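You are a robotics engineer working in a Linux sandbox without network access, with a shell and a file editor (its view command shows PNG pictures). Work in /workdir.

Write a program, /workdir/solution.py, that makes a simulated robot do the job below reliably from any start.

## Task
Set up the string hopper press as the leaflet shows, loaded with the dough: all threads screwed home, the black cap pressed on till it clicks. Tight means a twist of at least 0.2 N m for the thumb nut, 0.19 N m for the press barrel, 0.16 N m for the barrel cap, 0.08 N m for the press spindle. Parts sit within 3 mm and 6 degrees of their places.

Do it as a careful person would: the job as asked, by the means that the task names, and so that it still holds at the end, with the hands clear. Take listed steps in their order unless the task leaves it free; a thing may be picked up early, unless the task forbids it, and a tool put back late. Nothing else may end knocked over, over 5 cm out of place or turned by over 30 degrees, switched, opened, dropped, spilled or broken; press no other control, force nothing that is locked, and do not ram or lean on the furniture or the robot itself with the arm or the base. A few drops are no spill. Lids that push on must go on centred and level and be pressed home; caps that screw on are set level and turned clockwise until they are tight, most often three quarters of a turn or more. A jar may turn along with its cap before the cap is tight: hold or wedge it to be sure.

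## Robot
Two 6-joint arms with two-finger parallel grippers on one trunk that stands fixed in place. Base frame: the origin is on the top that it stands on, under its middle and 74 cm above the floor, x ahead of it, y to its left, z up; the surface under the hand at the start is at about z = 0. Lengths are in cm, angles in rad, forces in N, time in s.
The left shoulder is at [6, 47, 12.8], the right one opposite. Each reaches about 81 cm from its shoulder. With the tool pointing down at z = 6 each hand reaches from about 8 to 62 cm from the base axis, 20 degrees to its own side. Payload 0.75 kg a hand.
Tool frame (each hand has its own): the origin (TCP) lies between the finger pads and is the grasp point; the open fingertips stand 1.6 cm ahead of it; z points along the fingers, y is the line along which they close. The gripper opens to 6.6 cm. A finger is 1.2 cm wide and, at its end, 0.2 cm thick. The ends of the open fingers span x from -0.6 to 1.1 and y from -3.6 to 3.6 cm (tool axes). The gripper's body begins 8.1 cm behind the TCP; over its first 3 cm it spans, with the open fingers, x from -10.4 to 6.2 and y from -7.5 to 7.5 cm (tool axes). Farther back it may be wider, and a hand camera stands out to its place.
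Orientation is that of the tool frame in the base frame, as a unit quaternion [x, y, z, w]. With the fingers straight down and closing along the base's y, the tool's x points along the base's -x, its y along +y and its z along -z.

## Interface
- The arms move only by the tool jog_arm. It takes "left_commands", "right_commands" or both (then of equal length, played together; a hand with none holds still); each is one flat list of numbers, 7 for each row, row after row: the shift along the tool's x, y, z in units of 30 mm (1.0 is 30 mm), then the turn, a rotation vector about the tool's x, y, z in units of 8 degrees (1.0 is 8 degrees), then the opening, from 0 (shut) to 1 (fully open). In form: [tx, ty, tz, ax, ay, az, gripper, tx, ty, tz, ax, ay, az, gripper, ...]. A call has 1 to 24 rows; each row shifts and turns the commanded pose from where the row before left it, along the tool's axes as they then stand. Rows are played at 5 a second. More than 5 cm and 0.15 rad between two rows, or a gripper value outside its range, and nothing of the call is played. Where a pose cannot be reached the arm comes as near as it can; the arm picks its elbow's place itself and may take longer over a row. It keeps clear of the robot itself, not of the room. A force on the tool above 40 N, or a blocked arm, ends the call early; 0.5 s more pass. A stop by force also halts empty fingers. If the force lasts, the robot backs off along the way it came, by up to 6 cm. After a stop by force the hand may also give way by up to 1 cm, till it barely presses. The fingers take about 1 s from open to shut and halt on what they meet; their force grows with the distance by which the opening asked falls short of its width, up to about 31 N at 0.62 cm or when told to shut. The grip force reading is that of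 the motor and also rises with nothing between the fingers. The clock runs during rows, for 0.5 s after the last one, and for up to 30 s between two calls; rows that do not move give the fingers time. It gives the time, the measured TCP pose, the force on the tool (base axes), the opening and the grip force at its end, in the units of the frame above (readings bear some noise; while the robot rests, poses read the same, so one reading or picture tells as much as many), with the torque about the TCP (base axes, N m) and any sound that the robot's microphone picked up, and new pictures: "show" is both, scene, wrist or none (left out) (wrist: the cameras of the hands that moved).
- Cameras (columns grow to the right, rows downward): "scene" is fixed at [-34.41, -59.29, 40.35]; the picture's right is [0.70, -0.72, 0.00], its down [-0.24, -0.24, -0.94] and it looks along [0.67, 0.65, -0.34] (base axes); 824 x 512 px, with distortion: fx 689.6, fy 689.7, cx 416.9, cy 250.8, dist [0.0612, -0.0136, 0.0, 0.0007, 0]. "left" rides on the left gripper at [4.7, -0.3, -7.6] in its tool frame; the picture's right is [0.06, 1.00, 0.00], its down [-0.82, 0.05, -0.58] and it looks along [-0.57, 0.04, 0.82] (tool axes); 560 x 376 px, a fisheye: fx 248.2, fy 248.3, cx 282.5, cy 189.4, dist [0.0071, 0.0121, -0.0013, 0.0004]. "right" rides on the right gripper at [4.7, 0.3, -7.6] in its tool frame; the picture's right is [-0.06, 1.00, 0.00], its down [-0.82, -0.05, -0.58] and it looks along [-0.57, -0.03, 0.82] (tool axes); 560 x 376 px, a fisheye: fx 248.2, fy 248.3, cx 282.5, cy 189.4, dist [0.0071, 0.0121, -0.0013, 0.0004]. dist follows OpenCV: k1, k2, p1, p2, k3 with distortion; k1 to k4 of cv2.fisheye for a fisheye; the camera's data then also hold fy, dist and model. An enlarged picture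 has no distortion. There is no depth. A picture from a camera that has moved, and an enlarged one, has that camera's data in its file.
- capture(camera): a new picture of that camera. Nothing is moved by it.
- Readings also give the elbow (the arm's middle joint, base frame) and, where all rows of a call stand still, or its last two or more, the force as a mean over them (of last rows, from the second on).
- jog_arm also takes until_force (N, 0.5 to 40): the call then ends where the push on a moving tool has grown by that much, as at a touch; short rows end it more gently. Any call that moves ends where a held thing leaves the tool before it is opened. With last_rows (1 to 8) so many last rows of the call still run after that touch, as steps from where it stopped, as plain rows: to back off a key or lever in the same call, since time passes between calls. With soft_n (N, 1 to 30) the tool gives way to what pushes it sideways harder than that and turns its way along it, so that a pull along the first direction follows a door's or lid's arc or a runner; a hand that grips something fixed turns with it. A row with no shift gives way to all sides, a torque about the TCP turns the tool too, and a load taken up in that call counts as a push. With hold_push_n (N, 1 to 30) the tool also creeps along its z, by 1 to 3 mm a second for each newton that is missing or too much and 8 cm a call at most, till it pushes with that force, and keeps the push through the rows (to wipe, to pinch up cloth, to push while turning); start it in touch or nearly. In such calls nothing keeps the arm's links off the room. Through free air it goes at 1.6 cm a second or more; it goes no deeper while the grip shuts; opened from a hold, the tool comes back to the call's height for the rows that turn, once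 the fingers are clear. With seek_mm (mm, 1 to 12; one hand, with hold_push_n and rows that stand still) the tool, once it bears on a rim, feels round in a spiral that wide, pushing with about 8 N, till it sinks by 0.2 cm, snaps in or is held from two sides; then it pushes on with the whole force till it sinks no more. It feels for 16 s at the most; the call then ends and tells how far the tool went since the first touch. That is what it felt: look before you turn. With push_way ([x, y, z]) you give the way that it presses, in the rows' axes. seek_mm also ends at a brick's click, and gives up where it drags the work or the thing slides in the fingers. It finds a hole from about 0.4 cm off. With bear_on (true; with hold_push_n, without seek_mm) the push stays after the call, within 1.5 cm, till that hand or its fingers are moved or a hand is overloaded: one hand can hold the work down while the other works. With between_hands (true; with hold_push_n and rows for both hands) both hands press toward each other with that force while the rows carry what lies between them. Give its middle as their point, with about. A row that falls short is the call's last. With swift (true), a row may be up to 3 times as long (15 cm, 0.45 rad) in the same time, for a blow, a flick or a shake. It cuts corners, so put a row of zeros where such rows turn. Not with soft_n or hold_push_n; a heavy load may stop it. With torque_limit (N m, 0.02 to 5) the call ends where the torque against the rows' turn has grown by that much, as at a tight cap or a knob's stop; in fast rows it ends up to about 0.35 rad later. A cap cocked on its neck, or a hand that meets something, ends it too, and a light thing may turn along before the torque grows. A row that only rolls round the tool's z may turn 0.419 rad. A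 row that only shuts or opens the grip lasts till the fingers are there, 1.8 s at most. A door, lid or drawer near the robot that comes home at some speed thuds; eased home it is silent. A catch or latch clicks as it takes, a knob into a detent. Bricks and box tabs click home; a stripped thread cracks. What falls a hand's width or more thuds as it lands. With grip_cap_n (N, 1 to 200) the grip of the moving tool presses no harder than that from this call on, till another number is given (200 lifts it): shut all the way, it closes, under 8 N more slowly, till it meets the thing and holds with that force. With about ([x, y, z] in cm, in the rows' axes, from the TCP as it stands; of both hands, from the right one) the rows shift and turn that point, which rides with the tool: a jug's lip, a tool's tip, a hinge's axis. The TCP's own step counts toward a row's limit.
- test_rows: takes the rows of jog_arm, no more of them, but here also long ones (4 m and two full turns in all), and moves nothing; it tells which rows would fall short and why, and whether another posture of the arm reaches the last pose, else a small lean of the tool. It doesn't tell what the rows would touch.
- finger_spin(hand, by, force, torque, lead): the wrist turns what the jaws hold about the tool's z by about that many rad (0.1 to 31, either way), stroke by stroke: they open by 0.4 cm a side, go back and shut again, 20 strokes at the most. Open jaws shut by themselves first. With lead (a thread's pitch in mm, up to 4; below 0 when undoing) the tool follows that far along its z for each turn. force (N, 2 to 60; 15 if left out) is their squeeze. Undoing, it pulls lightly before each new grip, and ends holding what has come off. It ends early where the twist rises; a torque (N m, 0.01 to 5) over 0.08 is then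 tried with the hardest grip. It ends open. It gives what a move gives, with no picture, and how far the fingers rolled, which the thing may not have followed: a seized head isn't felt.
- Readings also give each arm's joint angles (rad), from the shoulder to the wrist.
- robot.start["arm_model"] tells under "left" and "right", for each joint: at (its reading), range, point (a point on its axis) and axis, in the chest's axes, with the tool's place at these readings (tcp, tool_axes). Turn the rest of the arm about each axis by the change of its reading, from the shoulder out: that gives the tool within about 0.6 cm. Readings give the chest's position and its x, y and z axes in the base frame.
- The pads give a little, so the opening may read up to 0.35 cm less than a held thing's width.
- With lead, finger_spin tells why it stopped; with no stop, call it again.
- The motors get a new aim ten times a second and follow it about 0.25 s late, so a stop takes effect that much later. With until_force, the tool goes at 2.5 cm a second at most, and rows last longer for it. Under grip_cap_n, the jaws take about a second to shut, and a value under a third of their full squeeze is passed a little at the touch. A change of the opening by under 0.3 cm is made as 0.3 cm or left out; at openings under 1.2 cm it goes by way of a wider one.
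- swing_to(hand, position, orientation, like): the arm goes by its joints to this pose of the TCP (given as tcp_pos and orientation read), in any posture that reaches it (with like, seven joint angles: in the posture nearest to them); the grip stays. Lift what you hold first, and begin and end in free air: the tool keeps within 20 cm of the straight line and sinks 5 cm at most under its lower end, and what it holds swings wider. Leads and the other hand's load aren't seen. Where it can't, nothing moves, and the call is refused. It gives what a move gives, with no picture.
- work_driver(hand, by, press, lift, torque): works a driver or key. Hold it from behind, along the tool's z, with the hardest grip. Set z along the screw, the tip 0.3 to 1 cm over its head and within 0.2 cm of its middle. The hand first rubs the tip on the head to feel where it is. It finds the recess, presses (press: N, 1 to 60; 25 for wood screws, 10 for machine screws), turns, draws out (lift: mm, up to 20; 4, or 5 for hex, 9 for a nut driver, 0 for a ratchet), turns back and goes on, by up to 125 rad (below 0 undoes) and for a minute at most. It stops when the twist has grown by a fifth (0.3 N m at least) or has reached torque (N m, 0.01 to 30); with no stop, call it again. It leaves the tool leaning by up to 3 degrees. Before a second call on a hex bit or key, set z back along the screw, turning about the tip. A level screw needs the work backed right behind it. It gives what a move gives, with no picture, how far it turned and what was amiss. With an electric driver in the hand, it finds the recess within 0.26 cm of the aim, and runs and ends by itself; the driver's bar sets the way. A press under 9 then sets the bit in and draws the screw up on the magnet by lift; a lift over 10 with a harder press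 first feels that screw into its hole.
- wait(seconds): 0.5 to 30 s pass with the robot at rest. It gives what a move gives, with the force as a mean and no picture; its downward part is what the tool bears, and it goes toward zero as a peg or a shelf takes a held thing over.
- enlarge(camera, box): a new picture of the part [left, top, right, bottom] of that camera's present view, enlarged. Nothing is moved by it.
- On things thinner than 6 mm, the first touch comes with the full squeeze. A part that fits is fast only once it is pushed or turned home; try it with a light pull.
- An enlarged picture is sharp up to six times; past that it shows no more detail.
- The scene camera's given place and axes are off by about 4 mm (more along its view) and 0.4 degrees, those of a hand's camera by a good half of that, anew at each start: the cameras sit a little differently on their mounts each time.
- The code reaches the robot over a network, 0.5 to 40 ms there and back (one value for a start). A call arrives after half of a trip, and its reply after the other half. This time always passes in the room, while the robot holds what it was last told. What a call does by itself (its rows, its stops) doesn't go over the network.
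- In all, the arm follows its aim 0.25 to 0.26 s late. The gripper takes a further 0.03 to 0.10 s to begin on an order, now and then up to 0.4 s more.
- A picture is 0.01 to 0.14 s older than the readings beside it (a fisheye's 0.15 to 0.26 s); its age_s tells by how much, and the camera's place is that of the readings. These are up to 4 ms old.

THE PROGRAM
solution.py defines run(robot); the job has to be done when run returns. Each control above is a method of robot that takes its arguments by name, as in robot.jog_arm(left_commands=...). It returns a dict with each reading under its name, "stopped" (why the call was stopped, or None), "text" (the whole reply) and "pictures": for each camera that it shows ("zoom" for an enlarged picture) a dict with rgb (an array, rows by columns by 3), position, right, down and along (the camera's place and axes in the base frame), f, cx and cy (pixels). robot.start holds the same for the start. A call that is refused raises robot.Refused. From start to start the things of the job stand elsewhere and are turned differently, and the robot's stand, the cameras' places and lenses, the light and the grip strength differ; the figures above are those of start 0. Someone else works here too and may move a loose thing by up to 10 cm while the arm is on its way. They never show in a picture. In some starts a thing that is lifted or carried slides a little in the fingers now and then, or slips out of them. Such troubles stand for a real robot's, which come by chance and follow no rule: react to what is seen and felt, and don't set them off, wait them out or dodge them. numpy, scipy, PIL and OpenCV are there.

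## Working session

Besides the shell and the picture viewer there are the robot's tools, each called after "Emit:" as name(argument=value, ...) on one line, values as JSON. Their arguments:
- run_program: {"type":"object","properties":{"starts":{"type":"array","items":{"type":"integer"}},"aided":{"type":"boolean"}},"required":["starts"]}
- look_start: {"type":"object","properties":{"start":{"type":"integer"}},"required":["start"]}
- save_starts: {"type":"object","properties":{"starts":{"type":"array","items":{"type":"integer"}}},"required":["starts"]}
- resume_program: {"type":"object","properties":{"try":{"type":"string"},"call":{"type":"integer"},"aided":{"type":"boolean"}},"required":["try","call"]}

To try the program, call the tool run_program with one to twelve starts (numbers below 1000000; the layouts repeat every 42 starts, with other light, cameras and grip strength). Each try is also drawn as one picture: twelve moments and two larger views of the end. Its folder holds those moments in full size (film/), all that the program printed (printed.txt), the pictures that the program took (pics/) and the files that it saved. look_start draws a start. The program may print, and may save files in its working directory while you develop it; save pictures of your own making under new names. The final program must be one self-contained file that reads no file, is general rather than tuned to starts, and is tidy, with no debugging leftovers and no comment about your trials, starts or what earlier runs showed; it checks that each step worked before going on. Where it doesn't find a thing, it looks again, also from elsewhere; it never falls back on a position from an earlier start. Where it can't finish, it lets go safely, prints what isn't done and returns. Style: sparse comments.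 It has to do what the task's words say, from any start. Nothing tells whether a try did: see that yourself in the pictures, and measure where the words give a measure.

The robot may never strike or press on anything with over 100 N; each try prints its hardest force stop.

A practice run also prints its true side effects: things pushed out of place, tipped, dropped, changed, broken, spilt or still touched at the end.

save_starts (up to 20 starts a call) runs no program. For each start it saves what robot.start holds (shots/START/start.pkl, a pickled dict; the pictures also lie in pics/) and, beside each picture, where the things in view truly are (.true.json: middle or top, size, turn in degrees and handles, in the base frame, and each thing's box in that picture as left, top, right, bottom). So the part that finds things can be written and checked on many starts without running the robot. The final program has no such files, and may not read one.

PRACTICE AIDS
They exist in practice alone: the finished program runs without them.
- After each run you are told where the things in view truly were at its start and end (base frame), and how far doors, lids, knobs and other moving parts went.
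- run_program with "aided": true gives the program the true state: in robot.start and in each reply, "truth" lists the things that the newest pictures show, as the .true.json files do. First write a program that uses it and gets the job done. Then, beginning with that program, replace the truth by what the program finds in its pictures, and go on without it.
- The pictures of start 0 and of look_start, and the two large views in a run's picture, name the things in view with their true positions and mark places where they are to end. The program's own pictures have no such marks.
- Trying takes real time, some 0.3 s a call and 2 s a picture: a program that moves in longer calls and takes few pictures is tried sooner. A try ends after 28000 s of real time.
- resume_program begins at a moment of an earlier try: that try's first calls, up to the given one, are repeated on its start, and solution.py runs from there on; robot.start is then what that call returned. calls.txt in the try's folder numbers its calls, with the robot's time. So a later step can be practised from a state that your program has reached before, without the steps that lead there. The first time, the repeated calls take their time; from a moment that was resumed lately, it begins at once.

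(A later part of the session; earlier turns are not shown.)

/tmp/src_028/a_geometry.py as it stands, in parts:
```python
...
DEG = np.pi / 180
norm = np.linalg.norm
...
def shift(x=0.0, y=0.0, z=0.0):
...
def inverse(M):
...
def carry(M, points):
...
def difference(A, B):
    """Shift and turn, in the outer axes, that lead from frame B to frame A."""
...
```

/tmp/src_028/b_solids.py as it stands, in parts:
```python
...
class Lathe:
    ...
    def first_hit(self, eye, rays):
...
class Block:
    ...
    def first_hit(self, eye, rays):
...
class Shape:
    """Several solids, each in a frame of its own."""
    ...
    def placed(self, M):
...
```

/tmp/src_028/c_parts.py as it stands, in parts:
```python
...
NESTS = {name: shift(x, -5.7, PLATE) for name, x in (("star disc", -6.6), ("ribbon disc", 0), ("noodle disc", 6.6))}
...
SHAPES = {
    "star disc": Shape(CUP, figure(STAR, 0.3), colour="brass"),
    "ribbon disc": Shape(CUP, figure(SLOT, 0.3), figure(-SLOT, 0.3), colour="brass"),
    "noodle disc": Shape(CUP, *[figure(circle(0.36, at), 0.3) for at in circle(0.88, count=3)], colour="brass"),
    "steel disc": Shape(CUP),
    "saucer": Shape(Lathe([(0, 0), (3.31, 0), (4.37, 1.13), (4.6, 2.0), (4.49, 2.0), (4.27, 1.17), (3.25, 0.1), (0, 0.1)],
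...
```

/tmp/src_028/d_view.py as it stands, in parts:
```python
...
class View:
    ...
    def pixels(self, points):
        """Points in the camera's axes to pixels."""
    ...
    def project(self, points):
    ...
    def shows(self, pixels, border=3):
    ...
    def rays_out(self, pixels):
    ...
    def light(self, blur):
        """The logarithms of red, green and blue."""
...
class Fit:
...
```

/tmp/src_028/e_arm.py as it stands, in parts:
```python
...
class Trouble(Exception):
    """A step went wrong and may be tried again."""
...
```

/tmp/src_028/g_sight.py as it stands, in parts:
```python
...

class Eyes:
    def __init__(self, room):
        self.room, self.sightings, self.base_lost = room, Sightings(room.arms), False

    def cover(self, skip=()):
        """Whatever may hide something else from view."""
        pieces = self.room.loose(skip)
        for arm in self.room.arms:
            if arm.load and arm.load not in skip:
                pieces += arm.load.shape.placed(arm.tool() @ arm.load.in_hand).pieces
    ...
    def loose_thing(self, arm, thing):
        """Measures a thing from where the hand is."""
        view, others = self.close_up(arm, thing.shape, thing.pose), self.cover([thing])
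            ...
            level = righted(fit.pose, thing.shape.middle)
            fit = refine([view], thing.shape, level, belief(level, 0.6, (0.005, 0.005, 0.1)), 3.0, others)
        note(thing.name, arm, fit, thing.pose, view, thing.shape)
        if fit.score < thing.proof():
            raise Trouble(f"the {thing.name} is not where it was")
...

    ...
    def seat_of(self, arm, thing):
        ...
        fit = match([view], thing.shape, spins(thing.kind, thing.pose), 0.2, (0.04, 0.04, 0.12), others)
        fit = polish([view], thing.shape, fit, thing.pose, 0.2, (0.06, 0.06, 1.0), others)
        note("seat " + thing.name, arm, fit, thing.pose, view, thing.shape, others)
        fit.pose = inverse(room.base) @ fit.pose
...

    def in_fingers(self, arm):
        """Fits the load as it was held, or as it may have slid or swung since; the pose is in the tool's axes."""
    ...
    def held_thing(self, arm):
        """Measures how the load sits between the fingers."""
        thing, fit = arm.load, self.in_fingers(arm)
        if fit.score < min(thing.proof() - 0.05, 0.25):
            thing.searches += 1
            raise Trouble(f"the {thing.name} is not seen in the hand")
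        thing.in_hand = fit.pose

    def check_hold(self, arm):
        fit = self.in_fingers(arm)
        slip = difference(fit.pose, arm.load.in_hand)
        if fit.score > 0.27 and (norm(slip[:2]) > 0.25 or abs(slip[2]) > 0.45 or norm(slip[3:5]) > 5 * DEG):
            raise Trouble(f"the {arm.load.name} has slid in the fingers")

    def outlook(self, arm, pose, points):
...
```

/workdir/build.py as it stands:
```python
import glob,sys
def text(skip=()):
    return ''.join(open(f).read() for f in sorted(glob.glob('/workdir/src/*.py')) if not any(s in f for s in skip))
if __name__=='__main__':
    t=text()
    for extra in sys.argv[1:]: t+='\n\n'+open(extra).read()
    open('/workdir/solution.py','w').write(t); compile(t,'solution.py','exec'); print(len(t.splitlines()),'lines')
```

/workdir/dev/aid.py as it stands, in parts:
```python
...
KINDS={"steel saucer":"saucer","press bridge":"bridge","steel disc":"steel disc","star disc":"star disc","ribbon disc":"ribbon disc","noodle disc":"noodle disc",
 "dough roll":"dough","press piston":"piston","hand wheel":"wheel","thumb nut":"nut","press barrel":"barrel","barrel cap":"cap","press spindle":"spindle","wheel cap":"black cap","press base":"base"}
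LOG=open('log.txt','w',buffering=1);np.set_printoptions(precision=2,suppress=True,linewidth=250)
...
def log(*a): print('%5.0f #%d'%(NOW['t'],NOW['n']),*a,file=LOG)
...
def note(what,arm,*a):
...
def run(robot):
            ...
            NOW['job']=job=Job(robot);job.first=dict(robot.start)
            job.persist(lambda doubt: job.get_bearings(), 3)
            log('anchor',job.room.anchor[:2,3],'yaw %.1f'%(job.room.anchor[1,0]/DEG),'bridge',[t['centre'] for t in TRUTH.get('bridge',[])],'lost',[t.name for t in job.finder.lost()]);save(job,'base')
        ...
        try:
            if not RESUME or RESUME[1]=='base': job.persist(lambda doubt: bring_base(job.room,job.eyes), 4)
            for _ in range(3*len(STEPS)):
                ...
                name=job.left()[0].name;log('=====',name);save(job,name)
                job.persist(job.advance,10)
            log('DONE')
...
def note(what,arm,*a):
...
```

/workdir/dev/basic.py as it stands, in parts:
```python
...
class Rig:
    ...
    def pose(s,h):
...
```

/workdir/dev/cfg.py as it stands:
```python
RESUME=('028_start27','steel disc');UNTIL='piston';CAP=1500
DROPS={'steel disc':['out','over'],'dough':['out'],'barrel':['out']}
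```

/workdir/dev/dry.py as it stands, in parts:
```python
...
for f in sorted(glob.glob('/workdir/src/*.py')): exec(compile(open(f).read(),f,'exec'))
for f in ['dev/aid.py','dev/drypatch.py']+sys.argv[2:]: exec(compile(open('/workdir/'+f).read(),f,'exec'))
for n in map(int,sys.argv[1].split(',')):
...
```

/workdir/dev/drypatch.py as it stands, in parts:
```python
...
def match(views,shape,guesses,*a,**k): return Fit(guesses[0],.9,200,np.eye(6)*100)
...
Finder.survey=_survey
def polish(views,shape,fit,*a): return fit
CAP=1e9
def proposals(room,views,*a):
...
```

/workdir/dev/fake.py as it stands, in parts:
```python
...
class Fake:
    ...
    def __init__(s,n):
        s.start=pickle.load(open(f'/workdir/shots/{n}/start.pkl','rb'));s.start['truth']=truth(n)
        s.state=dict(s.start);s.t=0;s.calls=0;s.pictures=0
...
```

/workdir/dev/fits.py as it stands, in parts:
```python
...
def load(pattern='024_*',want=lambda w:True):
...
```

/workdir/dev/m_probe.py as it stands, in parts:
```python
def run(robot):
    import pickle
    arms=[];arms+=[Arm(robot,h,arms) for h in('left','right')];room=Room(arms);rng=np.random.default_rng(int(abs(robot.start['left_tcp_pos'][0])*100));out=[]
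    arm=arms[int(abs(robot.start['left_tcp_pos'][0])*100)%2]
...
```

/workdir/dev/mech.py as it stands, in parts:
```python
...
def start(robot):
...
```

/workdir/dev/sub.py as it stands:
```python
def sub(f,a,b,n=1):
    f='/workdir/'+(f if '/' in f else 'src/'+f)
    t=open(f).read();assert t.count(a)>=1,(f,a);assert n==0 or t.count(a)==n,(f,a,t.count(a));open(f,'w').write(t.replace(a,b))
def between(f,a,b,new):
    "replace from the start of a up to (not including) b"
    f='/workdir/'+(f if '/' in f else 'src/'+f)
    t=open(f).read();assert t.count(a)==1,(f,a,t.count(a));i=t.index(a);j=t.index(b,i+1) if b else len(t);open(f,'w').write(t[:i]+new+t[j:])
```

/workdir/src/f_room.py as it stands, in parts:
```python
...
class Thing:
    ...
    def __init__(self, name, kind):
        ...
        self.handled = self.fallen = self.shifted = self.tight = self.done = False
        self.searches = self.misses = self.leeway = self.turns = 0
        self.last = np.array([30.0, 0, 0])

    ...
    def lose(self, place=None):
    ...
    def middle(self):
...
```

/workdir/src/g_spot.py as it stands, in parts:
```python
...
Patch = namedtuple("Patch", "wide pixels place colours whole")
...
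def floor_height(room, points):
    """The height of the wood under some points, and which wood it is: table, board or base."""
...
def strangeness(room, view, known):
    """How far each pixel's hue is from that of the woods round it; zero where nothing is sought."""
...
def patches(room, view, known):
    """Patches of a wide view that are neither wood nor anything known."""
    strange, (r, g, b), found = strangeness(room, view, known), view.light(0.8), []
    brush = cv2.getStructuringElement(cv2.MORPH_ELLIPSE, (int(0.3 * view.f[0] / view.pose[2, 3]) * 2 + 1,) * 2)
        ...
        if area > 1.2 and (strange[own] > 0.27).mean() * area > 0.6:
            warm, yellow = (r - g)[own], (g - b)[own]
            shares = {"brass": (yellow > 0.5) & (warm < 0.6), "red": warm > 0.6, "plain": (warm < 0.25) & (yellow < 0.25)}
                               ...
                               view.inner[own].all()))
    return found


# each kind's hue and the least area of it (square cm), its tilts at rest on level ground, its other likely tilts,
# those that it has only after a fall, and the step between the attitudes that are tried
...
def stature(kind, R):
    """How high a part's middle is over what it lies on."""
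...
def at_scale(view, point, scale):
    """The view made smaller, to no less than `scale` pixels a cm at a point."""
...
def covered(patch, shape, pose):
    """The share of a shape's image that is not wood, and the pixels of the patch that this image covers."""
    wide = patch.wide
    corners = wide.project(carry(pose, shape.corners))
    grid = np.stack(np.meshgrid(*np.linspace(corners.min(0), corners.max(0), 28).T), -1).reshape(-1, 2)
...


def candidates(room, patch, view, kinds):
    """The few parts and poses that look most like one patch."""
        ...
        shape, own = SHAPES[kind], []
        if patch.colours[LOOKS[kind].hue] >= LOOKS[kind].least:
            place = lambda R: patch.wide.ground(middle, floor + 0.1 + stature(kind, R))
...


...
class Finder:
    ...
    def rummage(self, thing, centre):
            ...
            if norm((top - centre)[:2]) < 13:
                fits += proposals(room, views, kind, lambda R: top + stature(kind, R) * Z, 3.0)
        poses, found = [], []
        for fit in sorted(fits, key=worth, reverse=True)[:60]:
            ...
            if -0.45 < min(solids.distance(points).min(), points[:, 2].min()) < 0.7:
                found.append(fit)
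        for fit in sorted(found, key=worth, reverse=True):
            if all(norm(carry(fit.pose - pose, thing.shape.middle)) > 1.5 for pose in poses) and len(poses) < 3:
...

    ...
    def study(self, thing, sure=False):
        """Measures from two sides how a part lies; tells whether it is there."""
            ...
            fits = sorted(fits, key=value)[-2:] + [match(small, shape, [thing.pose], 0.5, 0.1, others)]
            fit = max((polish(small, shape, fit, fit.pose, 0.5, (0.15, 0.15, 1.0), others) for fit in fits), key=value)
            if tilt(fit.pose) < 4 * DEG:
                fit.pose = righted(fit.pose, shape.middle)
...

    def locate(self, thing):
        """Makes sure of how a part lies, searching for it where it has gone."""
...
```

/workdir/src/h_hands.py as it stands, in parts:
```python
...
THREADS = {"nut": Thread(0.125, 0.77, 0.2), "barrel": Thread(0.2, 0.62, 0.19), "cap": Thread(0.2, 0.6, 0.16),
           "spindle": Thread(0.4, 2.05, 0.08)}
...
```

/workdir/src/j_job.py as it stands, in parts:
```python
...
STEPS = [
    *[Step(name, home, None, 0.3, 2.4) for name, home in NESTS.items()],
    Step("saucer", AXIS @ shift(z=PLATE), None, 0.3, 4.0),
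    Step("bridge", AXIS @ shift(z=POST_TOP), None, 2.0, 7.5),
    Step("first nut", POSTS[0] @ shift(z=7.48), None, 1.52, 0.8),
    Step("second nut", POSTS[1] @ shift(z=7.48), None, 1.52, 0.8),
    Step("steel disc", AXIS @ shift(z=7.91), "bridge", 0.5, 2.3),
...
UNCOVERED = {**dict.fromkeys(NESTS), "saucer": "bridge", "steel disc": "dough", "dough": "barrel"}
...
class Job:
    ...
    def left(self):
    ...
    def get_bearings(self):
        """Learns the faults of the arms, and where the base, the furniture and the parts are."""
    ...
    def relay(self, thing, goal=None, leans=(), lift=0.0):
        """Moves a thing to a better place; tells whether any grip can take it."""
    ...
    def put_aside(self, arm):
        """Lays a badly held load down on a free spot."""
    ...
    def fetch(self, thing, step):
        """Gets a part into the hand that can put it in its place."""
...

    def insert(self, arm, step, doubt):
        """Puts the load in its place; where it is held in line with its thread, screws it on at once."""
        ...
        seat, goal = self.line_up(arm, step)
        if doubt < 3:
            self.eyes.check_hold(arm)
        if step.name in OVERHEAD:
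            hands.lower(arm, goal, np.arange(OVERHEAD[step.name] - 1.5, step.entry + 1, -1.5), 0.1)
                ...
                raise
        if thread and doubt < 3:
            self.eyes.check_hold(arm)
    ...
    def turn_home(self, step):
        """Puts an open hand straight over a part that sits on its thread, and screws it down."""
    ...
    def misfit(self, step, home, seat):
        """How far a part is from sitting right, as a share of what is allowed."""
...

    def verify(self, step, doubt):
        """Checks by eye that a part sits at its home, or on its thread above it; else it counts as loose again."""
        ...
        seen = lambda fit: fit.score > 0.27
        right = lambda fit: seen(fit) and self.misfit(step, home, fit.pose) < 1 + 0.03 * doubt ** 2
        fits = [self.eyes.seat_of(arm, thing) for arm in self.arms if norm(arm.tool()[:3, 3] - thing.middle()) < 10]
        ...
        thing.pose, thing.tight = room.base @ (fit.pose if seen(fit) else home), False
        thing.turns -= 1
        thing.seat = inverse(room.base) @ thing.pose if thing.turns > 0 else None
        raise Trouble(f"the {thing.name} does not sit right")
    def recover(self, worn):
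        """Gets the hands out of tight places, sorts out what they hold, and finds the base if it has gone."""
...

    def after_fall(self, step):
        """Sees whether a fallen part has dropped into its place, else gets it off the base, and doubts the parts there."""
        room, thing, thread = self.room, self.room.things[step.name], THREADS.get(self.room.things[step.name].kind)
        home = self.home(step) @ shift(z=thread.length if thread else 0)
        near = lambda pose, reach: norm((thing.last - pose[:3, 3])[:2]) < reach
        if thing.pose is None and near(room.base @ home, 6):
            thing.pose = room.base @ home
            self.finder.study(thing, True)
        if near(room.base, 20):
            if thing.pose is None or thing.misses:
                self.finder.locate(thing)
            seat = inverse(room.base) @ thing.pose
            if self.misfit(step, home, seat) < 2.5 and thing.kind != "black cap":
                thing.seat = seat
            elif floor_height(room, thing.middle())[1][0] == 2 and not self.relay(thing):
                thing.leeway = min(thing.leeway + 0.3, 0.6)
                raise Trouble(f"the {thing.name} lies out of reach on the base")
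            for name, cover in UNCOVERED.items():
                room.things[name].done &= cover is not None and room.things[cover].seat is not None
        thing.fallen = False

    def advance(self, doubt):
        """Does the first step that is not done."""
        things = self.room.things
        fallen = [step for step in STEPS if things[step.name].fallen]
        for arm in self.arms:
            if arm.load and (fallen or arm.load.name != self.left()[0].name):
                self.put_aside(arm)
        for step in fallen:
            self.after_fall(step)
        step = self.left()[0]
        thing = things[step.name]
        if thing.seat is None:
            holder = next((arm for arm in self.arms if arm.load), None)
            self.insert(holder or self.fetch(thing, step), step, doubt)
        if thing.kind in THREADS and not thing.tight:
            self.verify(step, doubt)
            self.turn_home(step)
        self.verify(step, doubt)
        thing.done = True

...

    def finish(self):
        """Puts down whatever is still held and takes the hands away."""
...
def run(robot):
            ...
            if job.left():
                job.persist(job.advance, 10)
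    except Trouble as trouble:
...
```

```bash
cd /workdir && cat > /tmp/e2.py <<'EOF'
import sys;sys.path.insert(0,'dev')
from sub import *
sub('g_sight.py','''class Eyes:
''','''HUES = {**dict.fromkeys(SHAPES, "brass"), **dict.fromkeys(("steel disc", "saucer", "dough", "black cap"), "plain"), "wheel": "red"}


def hues(view, pixels):
    """Which of some pixels have each of the kit's hues."""
    r, g, b = (channel[pixels[:, 1], pixels[:, 0]] for channel in view.light(0.8))
    return {"brass": (g - b > 0.5) & (r - g < 0.6), "red": r - g > 0.6, "plain": (r - g < 0.25) & (g - b < 0.25), "glare": g > 5.4}


def silhouette(view, shape, pose, others=None):
    """Pixels spread over the image of a shape."""
    corners, eye = view.project(carry(pose, shape.corners)), view.pose[:3, 3]
    grid = np.stack(np.meshgrid(*np.linspace(corners.min(0), corners.max(0), 28).T), -1).reshape(-1, 2)
    grid = grid[view.shows(grid)].round().astype(int)
    rays = view.rays_out(grid)
    depth = shape.first_hit(carry(inverse(pose), eye), rays @ pose[:3, :3])
    return grid[depth < (others.first_hit(eye, rays) if others else np.inf)]


def agreement(pose, views, kind, others=None):
    votes = [np.ones(10)]
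    for view in views:
        seen = hues(view, silhouette(view, SHAPES[kind], pose, others))
        votes.append((1.0 * seen[HUES[kind]] - seen["plain" if HUES[kind] == "brass" else "brass"])[~seen["glare"]])
    return np.concatenate(votes).mean()


class Eyes:
''')
EOF
python /tmp/e2.py; cat > dev/hue.py <<'EOF'
from fits import *
import collections
S=collections.defaultdict(list);F=collections.defaultdict(list)
NEXT={'bridge':['steel disc','first nut','second nut'],'steel disc':['dough'],'dough':['barrel'],'barrel':['piston'],'piston':['cap'],'cap':['spindle'],'spindle':['wheel'],'wheel':['black cap'],'saucer':['bridge']}
ST={s.name:s for s in STEPS}
for d in load('02[478]*',lambda w:not w.startswith(('held','mate','regrip'))):
    k=d['kind']
    if k not in SHAPES or not d['truth']: continue
    m=carry(d['pose'],SHAPES[k].middle)
    if min(norm(m-t['centre']) for t in d['truth'])>1.2: continue
    seat=d['what'].startswith('seat');v=d['view']
    S[k,seat].append(agreement(d['pose'],[v],k))
    if seat and k in NEXT and '028' in d['file']:
        order=[s.name for s in STEPS];base=d['pose']@inverse(ST[k].home) if k!='wheel' else None
        for n in NEXT[k]:
            kk='nut' if 'nut' in n else n
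            if k in('spindle','wheel'):
                sp=d['pose'] if k=='spindle' else d['pose']@inverse(ST[k].home);home=sp@ST[n].home
                others=Shape(*SHAPES['spindle'].placed(sp).pieces,*(SHAPES['wheel'].placed(d['pose']).pieces if k=='wheel' else []))
            else:
                home=base@ST[n].home@shift(z=THREADS[kk].length if kk in THREADS else 0);others=SHAPES[k].placed(d['pose'])
            vs=[at_scale(v,home[:3,3],20)];sh=SHAPES[kk]
            fit=match(vs,sh,[home],0.5,0.1,others);fit=polish(vs,sh,fit,fit.pose,0.5,(0.15,0.15,1.0),others)
            if fit.count>40: F[kk].append((fit.score,agreement(fit.pose,[v],kk,others)))
for k,v in sorted(S.items()): print('%-22s n%3d'%(k,len(v)),np.percentile(v,[0,5,50]).round(2))
for k,v in F.items(): print('FALSE',k,' '.join('%.2f/%.2f'%x for x in sorted(v)[::-1][:12]))
for d in load('030*',lambda w:not w.startswith(('held','mate','regrip'))):
    k=d['kind'].replace('rummage ','');d['kind']=k
    if k in('steel disc','dough'): print(d['name'][4:],'%.2f'%agreement(d['pose'],[d['view']],k),'T' if norm(carry(d['pose'],SHAPES[k].middle)-d['truth'][0]['centre'])<1 else 'F',end=' | ')
EOF
cd dev && time python hue.py
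```

```text
('barrel', False)      n 32 [0.61 0.71 0.95]
('barrel', True)       n 27 [0.53 0.6  0.76]
('black cap', False)   n 32 [0.66 0.72 0.82]
('black cap', True)    n 14 [0.51 0.61 0.8 ]
('bridge', False)      n 45 [0.79 0.82 0.89]
('bridge', True)       n 20 [0.8  0.8  0.87]
('cap', False)         n 30 [0.87 0.9  0.97]
('cap', True)          n 21 [0.96 0.96 0.98]
('dough', False)       n 48 [0.59 0.78 1.  ]
('dough', True)        n 16 [0.79 0.85 1.  ]
('noodle disc', False) n 40 [0.75 0.79 0.82]
('noodle disc', True)  n 20 [0.73 0.74 0.84]
('nut', False)         n 94 [0.67 0.87 0.95]
('nut', True)          n 37 [0.92 0.93 0.98]
('piston', False)      n 30 [0.92 0.92 0.98]
('piston', True)       n 15 [0.95 0.97 0.99]
('ribbon disc', False) n 54 [0.69 0.74 0.83]
('ribbon disc', True)  n 22 [0.63 0.73 0.84]
('saucer', False)      n 58 [0.95 0.98 1.  ]
('saucer', True)       n 36 [0.96 0.98 1.  ]
('spindle', False)     n 47 [0.68 0.85 0.96]
('spindle', True)      n 28 [0.73 0.89 0.98]
('star disc', False)   n 44 [0.55 0.64 0.75]
('star disc', True)    n 22 [0.6  0.6  0.75]
('steel disc', False)  n 51 [0.56 0.73 0.96]
('steel disc', True)   n 29 [0.59 0.9  0.96]
('wheel', False)       n 28 [0.71 0.75 0.91]
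('wheel', True)        n 14 [0.77 0.85 0.92]
FALSE bridge 0.20/0.21 0.10/-0.01 0.09/-0.40 0.08/-0.31 0.07/-0.24 0.07/-0.33 0.07/-0.21 0.06/-0.32 0.06/-0.19 0.06/-0.43 0.05/0.00 0.05/-0.30
FALSE steel disc 0.62/0.24 0.58/-0.11 0.57/0.07 0.57/-0.19 0.56/-0.17 0.55/-0.48 0.55/-0.16 0.52/0.11
FALSE nut 0.24/0.99 0.23/0.80 0.22/1.00 0.20/0.70 0.20/0.82 0.15/0.59 0.15/0.57 0.14/0.56 0.13/0.54
FALSE dough 0.86/0.96 0.83/0.94 0.82/0.92 0.70/0.96 0.65/0.64 0.63/0.58 0.62/0.62 0.57/0.73 0.46/0.38 0.42/0.33 0.39/0.34
FALSE barrel 0.35/0.57 0.21/0.35 0.20/0.28 0.16/-0.22 0.16/-0.10 0.14/-0.22 0.13/-0.28
FALSE piston 0.42/-0.34 0.40/0.59 0.37/-0.25 0.28/-0.18 0.27/-0.26 0.26/-0.43 0.26/0.01 0.25/-0.24 0.24/0.37 0.21/-0.06
FALSE cap 0.28/0.87 0.27/0.96 0.26/0.72 0.25/0.87 0.24/0.64 0.22/0.93 0.21/0.81
FALSE spindle 0.28/0.48 0.24/0.04 0.24/0.34 0.24/-0.17 0.22/0.38 0.22/0.38 0.21/0.48 0.19/0.30 0.18/0.12
FALSE wheel 0.15/-0.36 0.14/-0.24 0.14/-0.32 0.13/-0.34 0.13/-0.34 0.12/-0.25 0.11/-0.38 0.10/-0.48 0.10/-0.32 0.09/-0.36 0.09/-0.43 0.08/-0.36
FALSE black cap 0.45/-0.10 0.42/-0.06 0.38/-0.16 0.36/-0.14 0.31/-0.18 0.30/-0.27 0.26/-0.26
1354 0.97 T | 1360 0.95 T | 1385 -0.53 F | 1462 -0.03 F | 1466 -0.58 F | 1470 -0.16 F | 1480 1.00 T | 1486 0.99 T | 1512 -0.49 F | 1526 -0.27 F | 1544 -0.40 F | 1576 -0.27 F | 1624 0.97 T | 1700 -0.06 F | 1704 -0.56 F | 1708 -0.15 F | 1716 -0.10 F | 1721 -0.15 F | 1744 -0.52 F | 1751 -0.22 F | 1795 0.25 F | 1803 -0.00 F | 1809 -0.11 F | 1826 -0.55 F | 1832 -0.11 F | 1849 0.93 T | 1951 0.95 T | 1981 0.54 T | 1992 0.65 T | 2037 0.91 T | 2115 0.90 T | 2119 0.79 T | 2123 0.97 T | 2131 0.97 T | 2136 0.94 T | 2160 0.95 T | 2169 0.96 T | 2176 0.98 T | 2210 0.99 T | 2361 0.99 T | 2365 0.99 T | 2369 1.00 T | 
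real	0m46.879s
user	0m45.195s
sys	0m1.020s
```

```bash
cd /workdir && cat > /tmp/e3.py <<'EOF'
import sys;sys.path.insert(0,'dev')
from sub import *
between('g_sight.py','def agreement(','class Eyes:','''def tinted(fit, views, kind, others=None):
    """Lowers the score of a fit whose surface has not the hue of the part."""
    votes = [np.ones(10)]
    for view in views:
        seen = hues(view, silhouette(view, SHAPES[kind], fit.pose, others))
        votes.append((1.0 * seen[HUES[kind]] - seen["plain" if HUES[kind] == "brass" else "brass"])[~seen["glare"]])
    return Fit(fit.pose, fit.score * np.clip(0.35 + 1.6 * np.concatenate(votes).mean(), 0, 1), fit.count, stray=fit.stray)


''')
sub('g_sight.py','''3.0, others)
        note(thing.name, arm, fit, thing.pose, view, thing.shape)''','''3.0, others)
        fit = tinted(fit, [view], thing.kind, others)
        note(thing.name, arm, fit, thing.pose, view, thing.shape)''')
sub('g_sight.py','''        fit = polish([view], thing.shape, fit, thing.pose, 0.2, (0.06, 0.06, 1.0), others)
''','''        fit = tinted(polish([view], thing.shape, fit, thing.pose, 0.2, (0.06, 0.06, 1.0), others), [view], thing.kind, others)
''')
sub('g_sight.py','''        fit = self.in_fingers(arm)
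        slip = difference(fit.pose, arm.load.in_hand)
        if fit.score > 0.27 and (norm(slip[:2]) > 0.25 or abs(slip[2]) > 0.45 or norm(slip[3:5]) > 5 * DEG):
            raise Trouble(f"the {arm.load.name} has slid in the fingers")
''','''        thing, fit = arm.load, self.in_fingers(arm)
        slip = difference(fit.pose, thing.in_hand)
        if fit.score > 0.27 and thing.slides < 3 and (norm(slip[:2]) > 0.25 or abs(slip[2]) > 0.45 or norm(slip[3:5]) > 5 * DEG):
            thing.slides += 1
            raise Trouble(f"the {thing.name} has slid in the fingers")
''')
sub('f_room.py','self.searches = self.misses = self.leeway = self.turns = 0','self.searches = self.misses = self.slides = self.rejections = self.leeway = self.turns = 0')
f='g_spot.py'
sub(f,'strange, (r, g, b), found = strangeness(room, view, known), view.light(0.8), []','strange, found = strangeness(room, view, known), []')
between(f,'            warm, yellow = (r - g)[own]','    return found\n\n\n# each kind','''            areas = {name: share.mean() * area for name, share in hues(view, pixels).items()}
            found.append(Patch(view, pixels, place, areas, view.inner[own].all()))
''')
between(f,"# each kind's hue","BORE =",'''# each kind's least area in its own hue (square cm), its tilts at rest on level ground, its other likely tilts,
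# those that it has only after a fall, and the step between the attitudes that are tried
Look = namedtuple("Look", "least resting leaning fallen step")
LOOKS = {
    **{name: Look(0.5, [0, 90, 180], [14, 28], [45, 65, 90, 135, 160, 180], 18) for name in NESTS},
    "steel disc": Look(2, [0, 90, 180], [12, 24, 36], [50, 70, 90, 135, 160], 15),
    "saucer": Look(8, [0, 180], [8, 16], [26, 38], 10),
    "bridge": Look(8, [0], [0], [12, 26], 6),
    "nut": Look(0.3, [0, 90, 180], [15, 32, 50, 70, 110, 160], [], 18),
    "dough": Look(2, [0, 90], [15, 45, 60, 75], [30], 15),
    "barrel": Look(8, [0, 93.6, 180], [12, 72, 84, 104], [26, 42, 58, 120], 12),
    "piston": Look(0.3, [0, 90, 129], [14, 28, 42], [65, 110, 155, 180], 15),
    "cap": Look(0.8, [0, 90, 134, 180], [12, 24], [42, 65, 110, 157], 15),
    "spindle": Look(0.8, [80.5], [60, 70, 92, 104], [0, 15, 30, 45, 120], 9),
    "wheel": Look(4, [0, 180], [14], [30, 50, 70, 150, 166], 15),
    "black cap": Look(0.5, [0, 90, 180], [18, 35, 55, 72, 110], [], 20),
}
''')
sub(f,'patch.colours[LOOKS[kind].hue]','patch.colours[HUES[kind]]')
between(f,'    wide = patch.wide\n    corners','def candidates','''    wide, inside = patch.wide, silhouette(patch.wide, shape, pose)
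    rays = wide.rays_out(patch.pixels[::len(patch.pixels) // 300 + 1]) @ pose[:3, :3]
    hit = np.isfinite(shape.first_hit(carry(inverse(pose), wide.pose[:3, 3]), rays))
    return wide.strange[inside[:, 1], inside[:, 0]].sum() / (len(inside) + 1), hit


''')
sub(f,'''                fits += proposals(room, views, kind, lambda R: top + stature(kind, R) * Z, 3.0)
''','''                fits += [tinted(fit, views, kind, known) for fit in proposals(room, views, kind, lambda R: top + stature(kind, R) * Z, 3.0)]
''')
sub(f,'''                found.append(fit)
        for fit in sorted(found''','''                found.append(tinted(fit, views, kind, known))
        for fit in sorted(found''')
sub(f,'''            fit = max((polish(small, shape, fit, fit.pose, 0.5, (0.15, 0.15, 1.0), others) for fit in fits), key=value)
''','''            fits = [polish(small, shape, fit, fit.pose, 0.5, (0.15, 0.15, 1.0), others) for fit in fits]
            fit = max((tinted(fit, small, thing.kind, others) for fit in fits), key=value)
''')
f='j_job.py'
sub(f,'def insert(self, arm, step, doubt):','def insert(self, arm, step):')
sub(f,'''        if doubt < 3:
            self.eyes.check_hold(arm)
        if step''','''        self.eyes.check_hold(arm)
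        if step''')
sub(f,'if thread and doubt < 3:','if thread:')
sub(f,'def verify(self, step, doubt):','def verify(self, step):')
sub(f,'1 + 0.03 * doubt ** 2','min(1 + 0.03 * thing.rejections ** 2, 1.35)')
sub(f,'''        thing.turns -= 1
''','''        thing.turns, thing.rejections = thing.turns - 1, thing.rejections + 1
''')
between(f,'    def after_fall','    def finish','''    def after_fall(self, step):
        """Finds a part that fell near the base, gets it off unless it dropped into its place, and doubts the parts there."""
        room, thing = self.room, self.room.things[step.name]
        home = self.home(step) @ shift(z=THREADS[thing.kind].length if thing.kind in THREADS else 0)
        near = lambda pose, reach: norm((thing.last - pose[:3, 3])[:2]) < reach
        if thing.pose is None and near(room.base @ home, 6) and not thing.misses:
            thing.pose = room.base @ home
            self.finder.study(thing, True)
        if near(room.base, 20):
            for name, cover in UNCOVERED.items():
                room.things[name].done &= cover is not None and room.things[cover].seat is not None
            if thing.pose is None or thing.misses:
                self.finder.locate(thing)
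            seat = inverse(room.base) @ thing.pose
            if self.misfit(step, home, seat) < 2.5:
                thing.seat = seat if thing.kind == "piston" else None
            elif floor_height(room, thing.middle())[1][0] == 2 and not self.relay(thing):
                thing.leeway = min(thing.leeway + 0.3, 0.6)
                raise Trouble(f"the {thing.name} lies out of reach on the base")
        thing.fallen = False

    def advance(self):
        """Does the first step that is not done."""
        things = self.room.things
        fallen = [step for step in STEPS if things[step.name].fallen]
        for arm in self.arms:
            if arm.load and (fallen or arm.load.name != self.left()[0].name):
                self.put_aside(arm)
        for step in fallen:
            self.after_fall(step)
        step = self.left()[0]
        thing = things[step.name]
        if thing.misses > 1 and thing.turns <= 0:
            thing.lose()
        if thing.seat is None:
            holder = next((arm for arm in self.arms if arm.load), None)
            self.insert(holder or self.fetch(thing, step), step)
        if thing.kind in THREADS and not thing.tight:
            self.verify(step)
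            self.turn_home(step)
        self.verify(step)
        thing.done = True

    def persist(self, action, tries):
        """Tries an action again after each trouble; a load that has failed twice is taken anew."""
        failures = 0
        for attempt in range(tries):
            try:
                if attempt:
                    self.recover(failures > 1)
                    failures *= any(arm.load for arm in self.arms)
                return action()
            except Trouble as trouble:
                note("TROUBLE", self.arms[0], str(trouble))
                failures += any(arm.load is not None for arm in self.arms)
                if attempt == tries - 1:
                    raise

''')
sub(f,'job.persist(lambda doubt: job.get_bearings(), 3)','job.persist(job.get_bearings, 3)')
sub(f,'lambda doubt: bring_base','lambda: bring_base')
sub(f,'job.persist(job.advance, 10)','job.persist(job.advance, 14)')
f='dev/aid.py'
sub(f,'lambda doubt: job.get_bearings()','job.get_bearings');sub(f,'lambda doubt: bring_base','lambda: bring_base');sub(f,'job.advance,10','job.advance,14')
sub('dev/drypatch.py','def polish(','def tinted(fit,*a): return fit\ndef polish(')
EOF
python /tmp/e3.py; grep -n "doubt" src/*.py dev/aid.py; python dev/dry.py 3,12; cat dev/looks.py | head -30
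```

```text
src/j_job.py:309:        """Finds a part that fell near the base, gets it off unless it dropped into its place, and doubts the parts there."""
start 3 sim 1001 calls 902 pics 178 cpu 7.4
start 12 sim 1135 calls 1540 pics 198 cpu 14.4
from lib import *
import resource
class A:
    def __init__(s,side): s.shoulder=np.array([6,47*side,12.8]);s.load=None
def mkview(d):
    v=View.__new__(View);v.__dict__.update(d);v.tensors={};return v
def load_looks(path):
    D=pickle.load(open(path,'rb'));room=Room([A(1),A(-1)]);room.anchor,room.base=D['anchor'],D['base'];room.boards=D.get('boards',[D['anchor']]*2)
    W={k:mkview(d) for k,d in D['wides'].items()}
    return D,room,[(Patch(W[k],*p),mkview(v)) for k,p,v in D['looks']]
def versus(D,kind,pose):
    if kind not in D['truth']: return ''
    m=carry(pose,SHAPES[kind].middle);t=min(D['truth'][kind],key=lambda t:norm(m-t['centre']))
    return 'ERR %s tilt %.0f/%d'%((m-t['centre']).round(1),tilt(pose)/DEG,t['tilt'])
if __name__=='__main__':
  for p in sys.argv[1:]:
    D,room,looks=load_looks(p)
    print(len(looks),[tuple(v.size) for _,v in looks[:3]],[round(v.f[0]/norm(p.place-v.pose[:3,3])) for p,v in looks])
    import cProfile,pstats
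    pr=cProfile.Profile();t=time.time();pr.enable();F=identify(room,looks,D['lost']);pr.disable()
    for k,pose,v in F: print(k,'%.2f'%v,versus(D,k,pose))
    print('time',time.time()-t,'rss MB',resource.getrusage(0).ru_maxrss/1e3)
    pstats.Stats(pr).sort_stats('cumtime').print_stats(22)
```

```bash
cd /workdir && python - <<'EOF'
import pickle
P={2:{'star disc':['out'],'saucer':['out'],'first nut':['out'],'barrel':[0.8],'spindle':['out']},
3:{'ribbon disc':[0.85],'bridge':['out'],'steel disc':[0.9],'piston':['out'],'wheel':['out']},
8:{'noodle disc':['over'],'second nut':['over'],'dough':[0.8],'cap':['out'],'black cap':['out']},
13:{'saucer':[0.7],'bridge':['over'],'dough':['over'],'piston':['over'],'cap':[0.85],'black cap':['over']}}
L=[(list(pickle.load(open(f'shots/{n}/start.pkl','rb'))['left_tcp_pos']),p) for n,p in P.items()]
open('dev/cfg.py','w').write('''CAP=4200
PLANS=%r
_run=run
def run(robot):
    DROPS.update(min(PLANS,key=lambda p:norm(np.subtract(p[0],robot.start['left_tcp_pos'])))[1]);log(DROPS);_run(robot)
'''%L)
print([l[0] for l in L])
EOF
python build.py dev/aid.py dev/drop.py dev/cfg.py
```

```text
[[32.98, 12.92, 21.87], [28.99, 0.02, 21.77], [34.81, 6.85, 21.81], [39.64, 47.06, 26.02]]
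2815 lines
```

Emit:
run_program(starts=[2,3,8,13], aided=true)

```text
start 2: the program ran to its end; ended at 4212 s after 3541 calls; force stops 0; side effects: none; picture: runs/031_start2/film.png
truly, at the start (base frame, cm): press base middle [41.2, 7.4, 4.5], turned -91.0 degrees; steel saucer middle [34.5, 42.0, 1.9], turned -90.0 degrees; press bridge middle [46.0, 37.5, 2.6], turned -90.0 degrees; steel disc middle [22.8, -9.7, 1.5], turned 123.0 degrees; star disc middle [22.2, 44.4, 1.5], turned 77.0 degrees; ribbon disc middle [23.1, 23.0, 1.5], turned 124.0 degrees; noodle disc middle [3.9, 22.0, 0.6], turned 108.0 degrees; dough roll middle [22.9, -18.5, 3.3], turned 5.0 degrees; press piston middle [21.7, -30.8, 2.3], turned 57.0 degrees; hand wheel middle [34.0, -11.7, 1.7], turned -11.0 degrees; thumb nut middle [38.9, 30.8, 1.8], turned -117.0 degrees; thumb nut middle [36.5, 25.1, 1.8], turned 102.0 degrees; press barrel middle [44.4, -11.4, 3.6], turned -127.0 degrees; barrel cap middle [30.2, -27.3, 2.6], turned -70.0 degrees; press spindle middle [32.8, -45.7, 1.3], turned -76.0 degrees; wheel cap middle [40.8, -31.6, 1.7], turned -73.0 degrees
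truly, at the end (base frame, cm): press base middle [21.7, 1.8, 4.5], turned -93.0 degrees; steel saucer middle [22.5, 1.8, 3.5], turned -50.0 degrees; press bridge middle [24.0, 1.8, 7.7], turned -93.0 degrees; star disc middle [15.7, 8.7, 2.8], turned 27.0 degrees; ribbon disc middle [15.4, 2.1, 2.8], turned 87.0 degrees; noodle disc middle [15.1, -4.5, 2.8], turned 27.0 degrees; hand wheel middle [24.0, 1.8, 22.5], turned 178.0 degrees; thumb nut middle [23.7, -5.5, 8.4], turned -54.0 degrees; thumb nut middle [24.5, 8.9, 8.4], turned 32.0 degrees; press barrel middle [24.0, 1.8, 11.8], turned -16.0 degrees; barrel cap middle [24.0, 1.8, 16.5], turned 21.0 degrees; press spindle middle [24.0, 1.8, 20.1], turned 84.0 degrees; wheel cap middle [41.9, -32.8, 1.7], turned -70.0 degrees; barrel board middle [36.0, -23.1, 1.7], turned -87.0 degrees
crash

start 3: the program ran to its end; ended at 1786 s after 1806 calls; force stops 4, the hardest at 42 N; side effects: none; picture: runs/031_start3/film.png
truly, at the start (base frame, cm): press base middle [37.7, -4.0, 4.5], turned 10.0 degrees; steel saucer middle [29.2, 32.6, 1.9], turned -171.0 degrees; press bridge middle [46.0, 27.5, 2.6], turned -90.0 degrees; steel disc middle [20.9, -20.0, 1.5], turned 126.0 degrees; star disc middle [5.2, 28.6, 0.6], turned 129.0 degrees; ribbon disc middle [6.5, 15.7, 0.6], turned 126.0 degrees; noodle disc middle [14.1, 17.2, 0.6], turned 107.0 degrees; dough roll middle [38.8, -36.7, 3.3], turned -3.0 degrees; press piston middle [22.3, -45.8, 2.1], turned -145.0 degrees; hand wheel middle [35.6, -22.3, 1.7], turned 67.0 degrees; thumb nut middle [35.9, 23.4, 1.8], turned -55.0 degrees; thumb nut middle [37.3, 14.2, 1.8], turned 173.0 degrees; press barrel middle [45.3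, -22.7, 5.2], turned 90.0 degrees; barrel cap middle [45.3, -31.5, 2.6], turned 90.0 degrees; press spindle middle [26.8, -36.8, 2.2], turned 8.0 degrees; wheel cap middle [37.5, -42.9, 1.7], turned -105.0 degrees
truly, at the end (base frame, cm): press base middle [21.2, -6.2, 4.5], turned 10.0 degrees; steel saucer middle [20.6, -3.8, 3.2], turned -32.0 degrees; press bridge middle [20.8, -3.9, 7.7], turned -170.0 degrees; steel disc middle [22.0, -3.2, 8.9], turned 121.0 degrees; star disc middle [15.8, -13.4, 2.8], turned 10.0 degrees; ribbon disc middle [22.2, -12.2, 2.8], turned 11.0 degrees; noodle disc middle [28.7, -11.2, 2.8], turned 131.0 degrees; dough roll middle [38.8, -36.7, 3.3], turned -3.0 degrees; press piston middle [22.3, -45.8, 2.1], turned -145.0 degrees; hand wheel middle [35.6, -22.3, 1.7], turned 67.0 degrees; thumb nut middle [13.6, -5.1, 8.4], turned 3.0 degrees; thumb nut middle [27.8, -2.5, 8.4], turned -115.0 degrees; press barrel middle [45.3, -22.7, 5.2], turned 90.0 degrees; barrel cap middle [45.3, -31.5, 2.6], turned 90.0 degrees; press spindle middle [26.8, -36.8, 2.2], turned 8.0 degrees; wheel cap middle [37.5, -42.9, 1.7], turned -105.0 degrees
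crash

start 8: the program ran to its end; ended at 3011 s after 3175 calls; force stops 0; side effects: none; picture: runs/031_start8/film.png
truly, at the start (base frame, cm): press base middle [33.7, 6.1, 4.5], turned -90.0 degrees; steel saucer middle [34.5, 42.0, 1.9], turned -90.0 degrees; press bridge middle [46.0, 37.5, 2.6], turned -90.0 degrees; steel disc middle [19.6, -24.4, 1.2], turned -107.0 degrees; star disc middle [13.8, 34.2, 0.6], turned 85.0 degrees; ribbon disc middle [15.9, 25.2, 0.6], turned 68.0 degrees; noodle disc middle [28.9, 21.9, 1.5], turned -163.0 degrees; dough roll middle [33.9, -22.7, 3.3], turned -105.0 degrees; press piston middle [24.5, -36.3, 1.9], turned 34.0 degrees; hand wheel middle [36.4, -13.6, 1.7], turned 171.0 degrees; thumb nut middle [37.4, 32.0, 1.8], turned -152.0 degrees; thumb nut middle [40.3, 18.5, 1.4], turned 1.0 degrees; press barrel middle [45.3, -12.7, 5.2], turned 90.0 degrees; barrel cap middle [45.2, -23.6, 2.6], turned 128.0 degrees; press spindle middle [13.3, -19.0, 1.3], turned 28.0 degrees; wheel cap middle [33.2, -32.1, 1.7], turned 93.0 degrees
truly, at the end (base frame, cm): press base middle [17.4, 3.3, 4.5], turned -87.0 degrees; steel saucer middle [19.7, 3.4, 3.2], turned -87.0 degrees; press bridge middle [19.7, 3.5, 7.7], turned -87.0 degrees; star disc middle [10.9, 9.6, 2.8], turned 93.0 degrees; ribbon disc middle [11.1, 3.0, 2.8], turned 92.0 degrees; noodle disc middle [11.5, -3.6, 2.8], turned -87.0 degrees; hand wheel middle [19.7, 3.4, 22.5], turned -132.0 degrees; thumb nut middle [19.4, 10.6, 8.4], turned -58.0 degrees; thumb nut middle [20.1, -3.8, 8.4], turned 56.0 degrees; press barrel middle [19.7, 3.5, 11.8], turned -87.0 degrees; barrel cap middle [19.7, 3.5, 16.5],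 turned -92.0 degrees; press spindle middle [19.7, 3.5, 20.1], turned -40.0 degrees; wheel cap middle [50.7, 7.9, 1.0], turned -151.0 degrees; barrel board middle [35.5, -21.8, 1.7], turned -90.0 degrees; bridge board middle [35.5, 34.0, 1.0], turned -90.0 degrees
crash

start 13: the program ran to its end; ended at 543 s after 514 calls; force stops 0; side effects: none; picture: runs/031_start13/film.png
truly, at the start (base frame, cm): press base middle [32.8, -3.4, 4.5], turned 167.0 degrees; steel saucer middle [34.6, 35.2, 1.9], turned 0.0 degrees; press bridge middle [46.0, 27.5, 2.6], turned -90.0 degrees; steel disc middle [22.1, -37.4, 1.5], turned 100.0 degrees; star disc middle [17.0, 37.1, 0.6], turned 18.0 degrees; ribbon disc middle [24.8, 29.7, 1.5], turned -9.0 degrees; noodle disc middle [18.9, 26.2, 1.0], turned -100.0 degrees; dough roll middle [36.7, -36.7, 3.3], turned 98.0 degrees; press piston middle [42.4, -46.3, 1.9], turned -127.0 degrees; hand wheel middle [26.7, -24.3, 1.7], turned -46.0 degrees; thumb nut middle [33.5, 21.5, 1.8], turned 90.0 degrees; thumb nut middle [35.3, 17.1, 1.8], turned -172.0 degrees; press barrel middle [45.3, -22.7, 5.2], turned 90.0 degrees; barrel cap middle [51.8, -40.0, 2.3], turned -175.0 degrees; press spindle middle [35.9, -28.9, 2.2], turned -149.0 degrees; wheel cap middle [26.1, -44.6, 1.7], turned 62.0 degrees
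truly, at the end (base frame, cm): press base middle [18.3, -1.1, 4.5], turned -178.0 degrees; steel saucer middle [24.5, -1.1, 6.1], turned 34.0 degrees; press bridge middle [46.0, 27.5, 2.6], turned -90.0 degrees; steel disc middle [22.1, -37.4, 1.5], turned 100.0 degrees; star disc middle [24.8, 5.2, 2.8], turned 122.0 degrees; ribbon disc middle [18.0, 5.0, 2.8], turned 2.0 degrees; noodle disc middle [11.4, 5.0, 2.8], turned -58.0 degrees; dough roll middle [36.7, -36.7, 3.3], turned 98.0 degrees; press piston middle [42.4, -46.3, 1.9], turned -127.0 degrees; hand wheel middle [26.7, -24.3, 1.7], turned -46.0 degrees; thumb nut middle [33.5, 21.5, 1.8], turned 90.0 degrees; thumb nut middle [35.3, 17.1, 1.8], turned -172.0 degrees; press barrel middle [45.3, -22.7, 5.2], turned 90.0 degrees; barrel cap middle [51.8, -40.0, 2.3], turned -175.0 degrees; press spindle middle [35.9, -28.9, 2.2], turned -149.0 degrees; wheel cap middle [26.1, -44.6, 1.7], turned 62.0 degrees
crash
```

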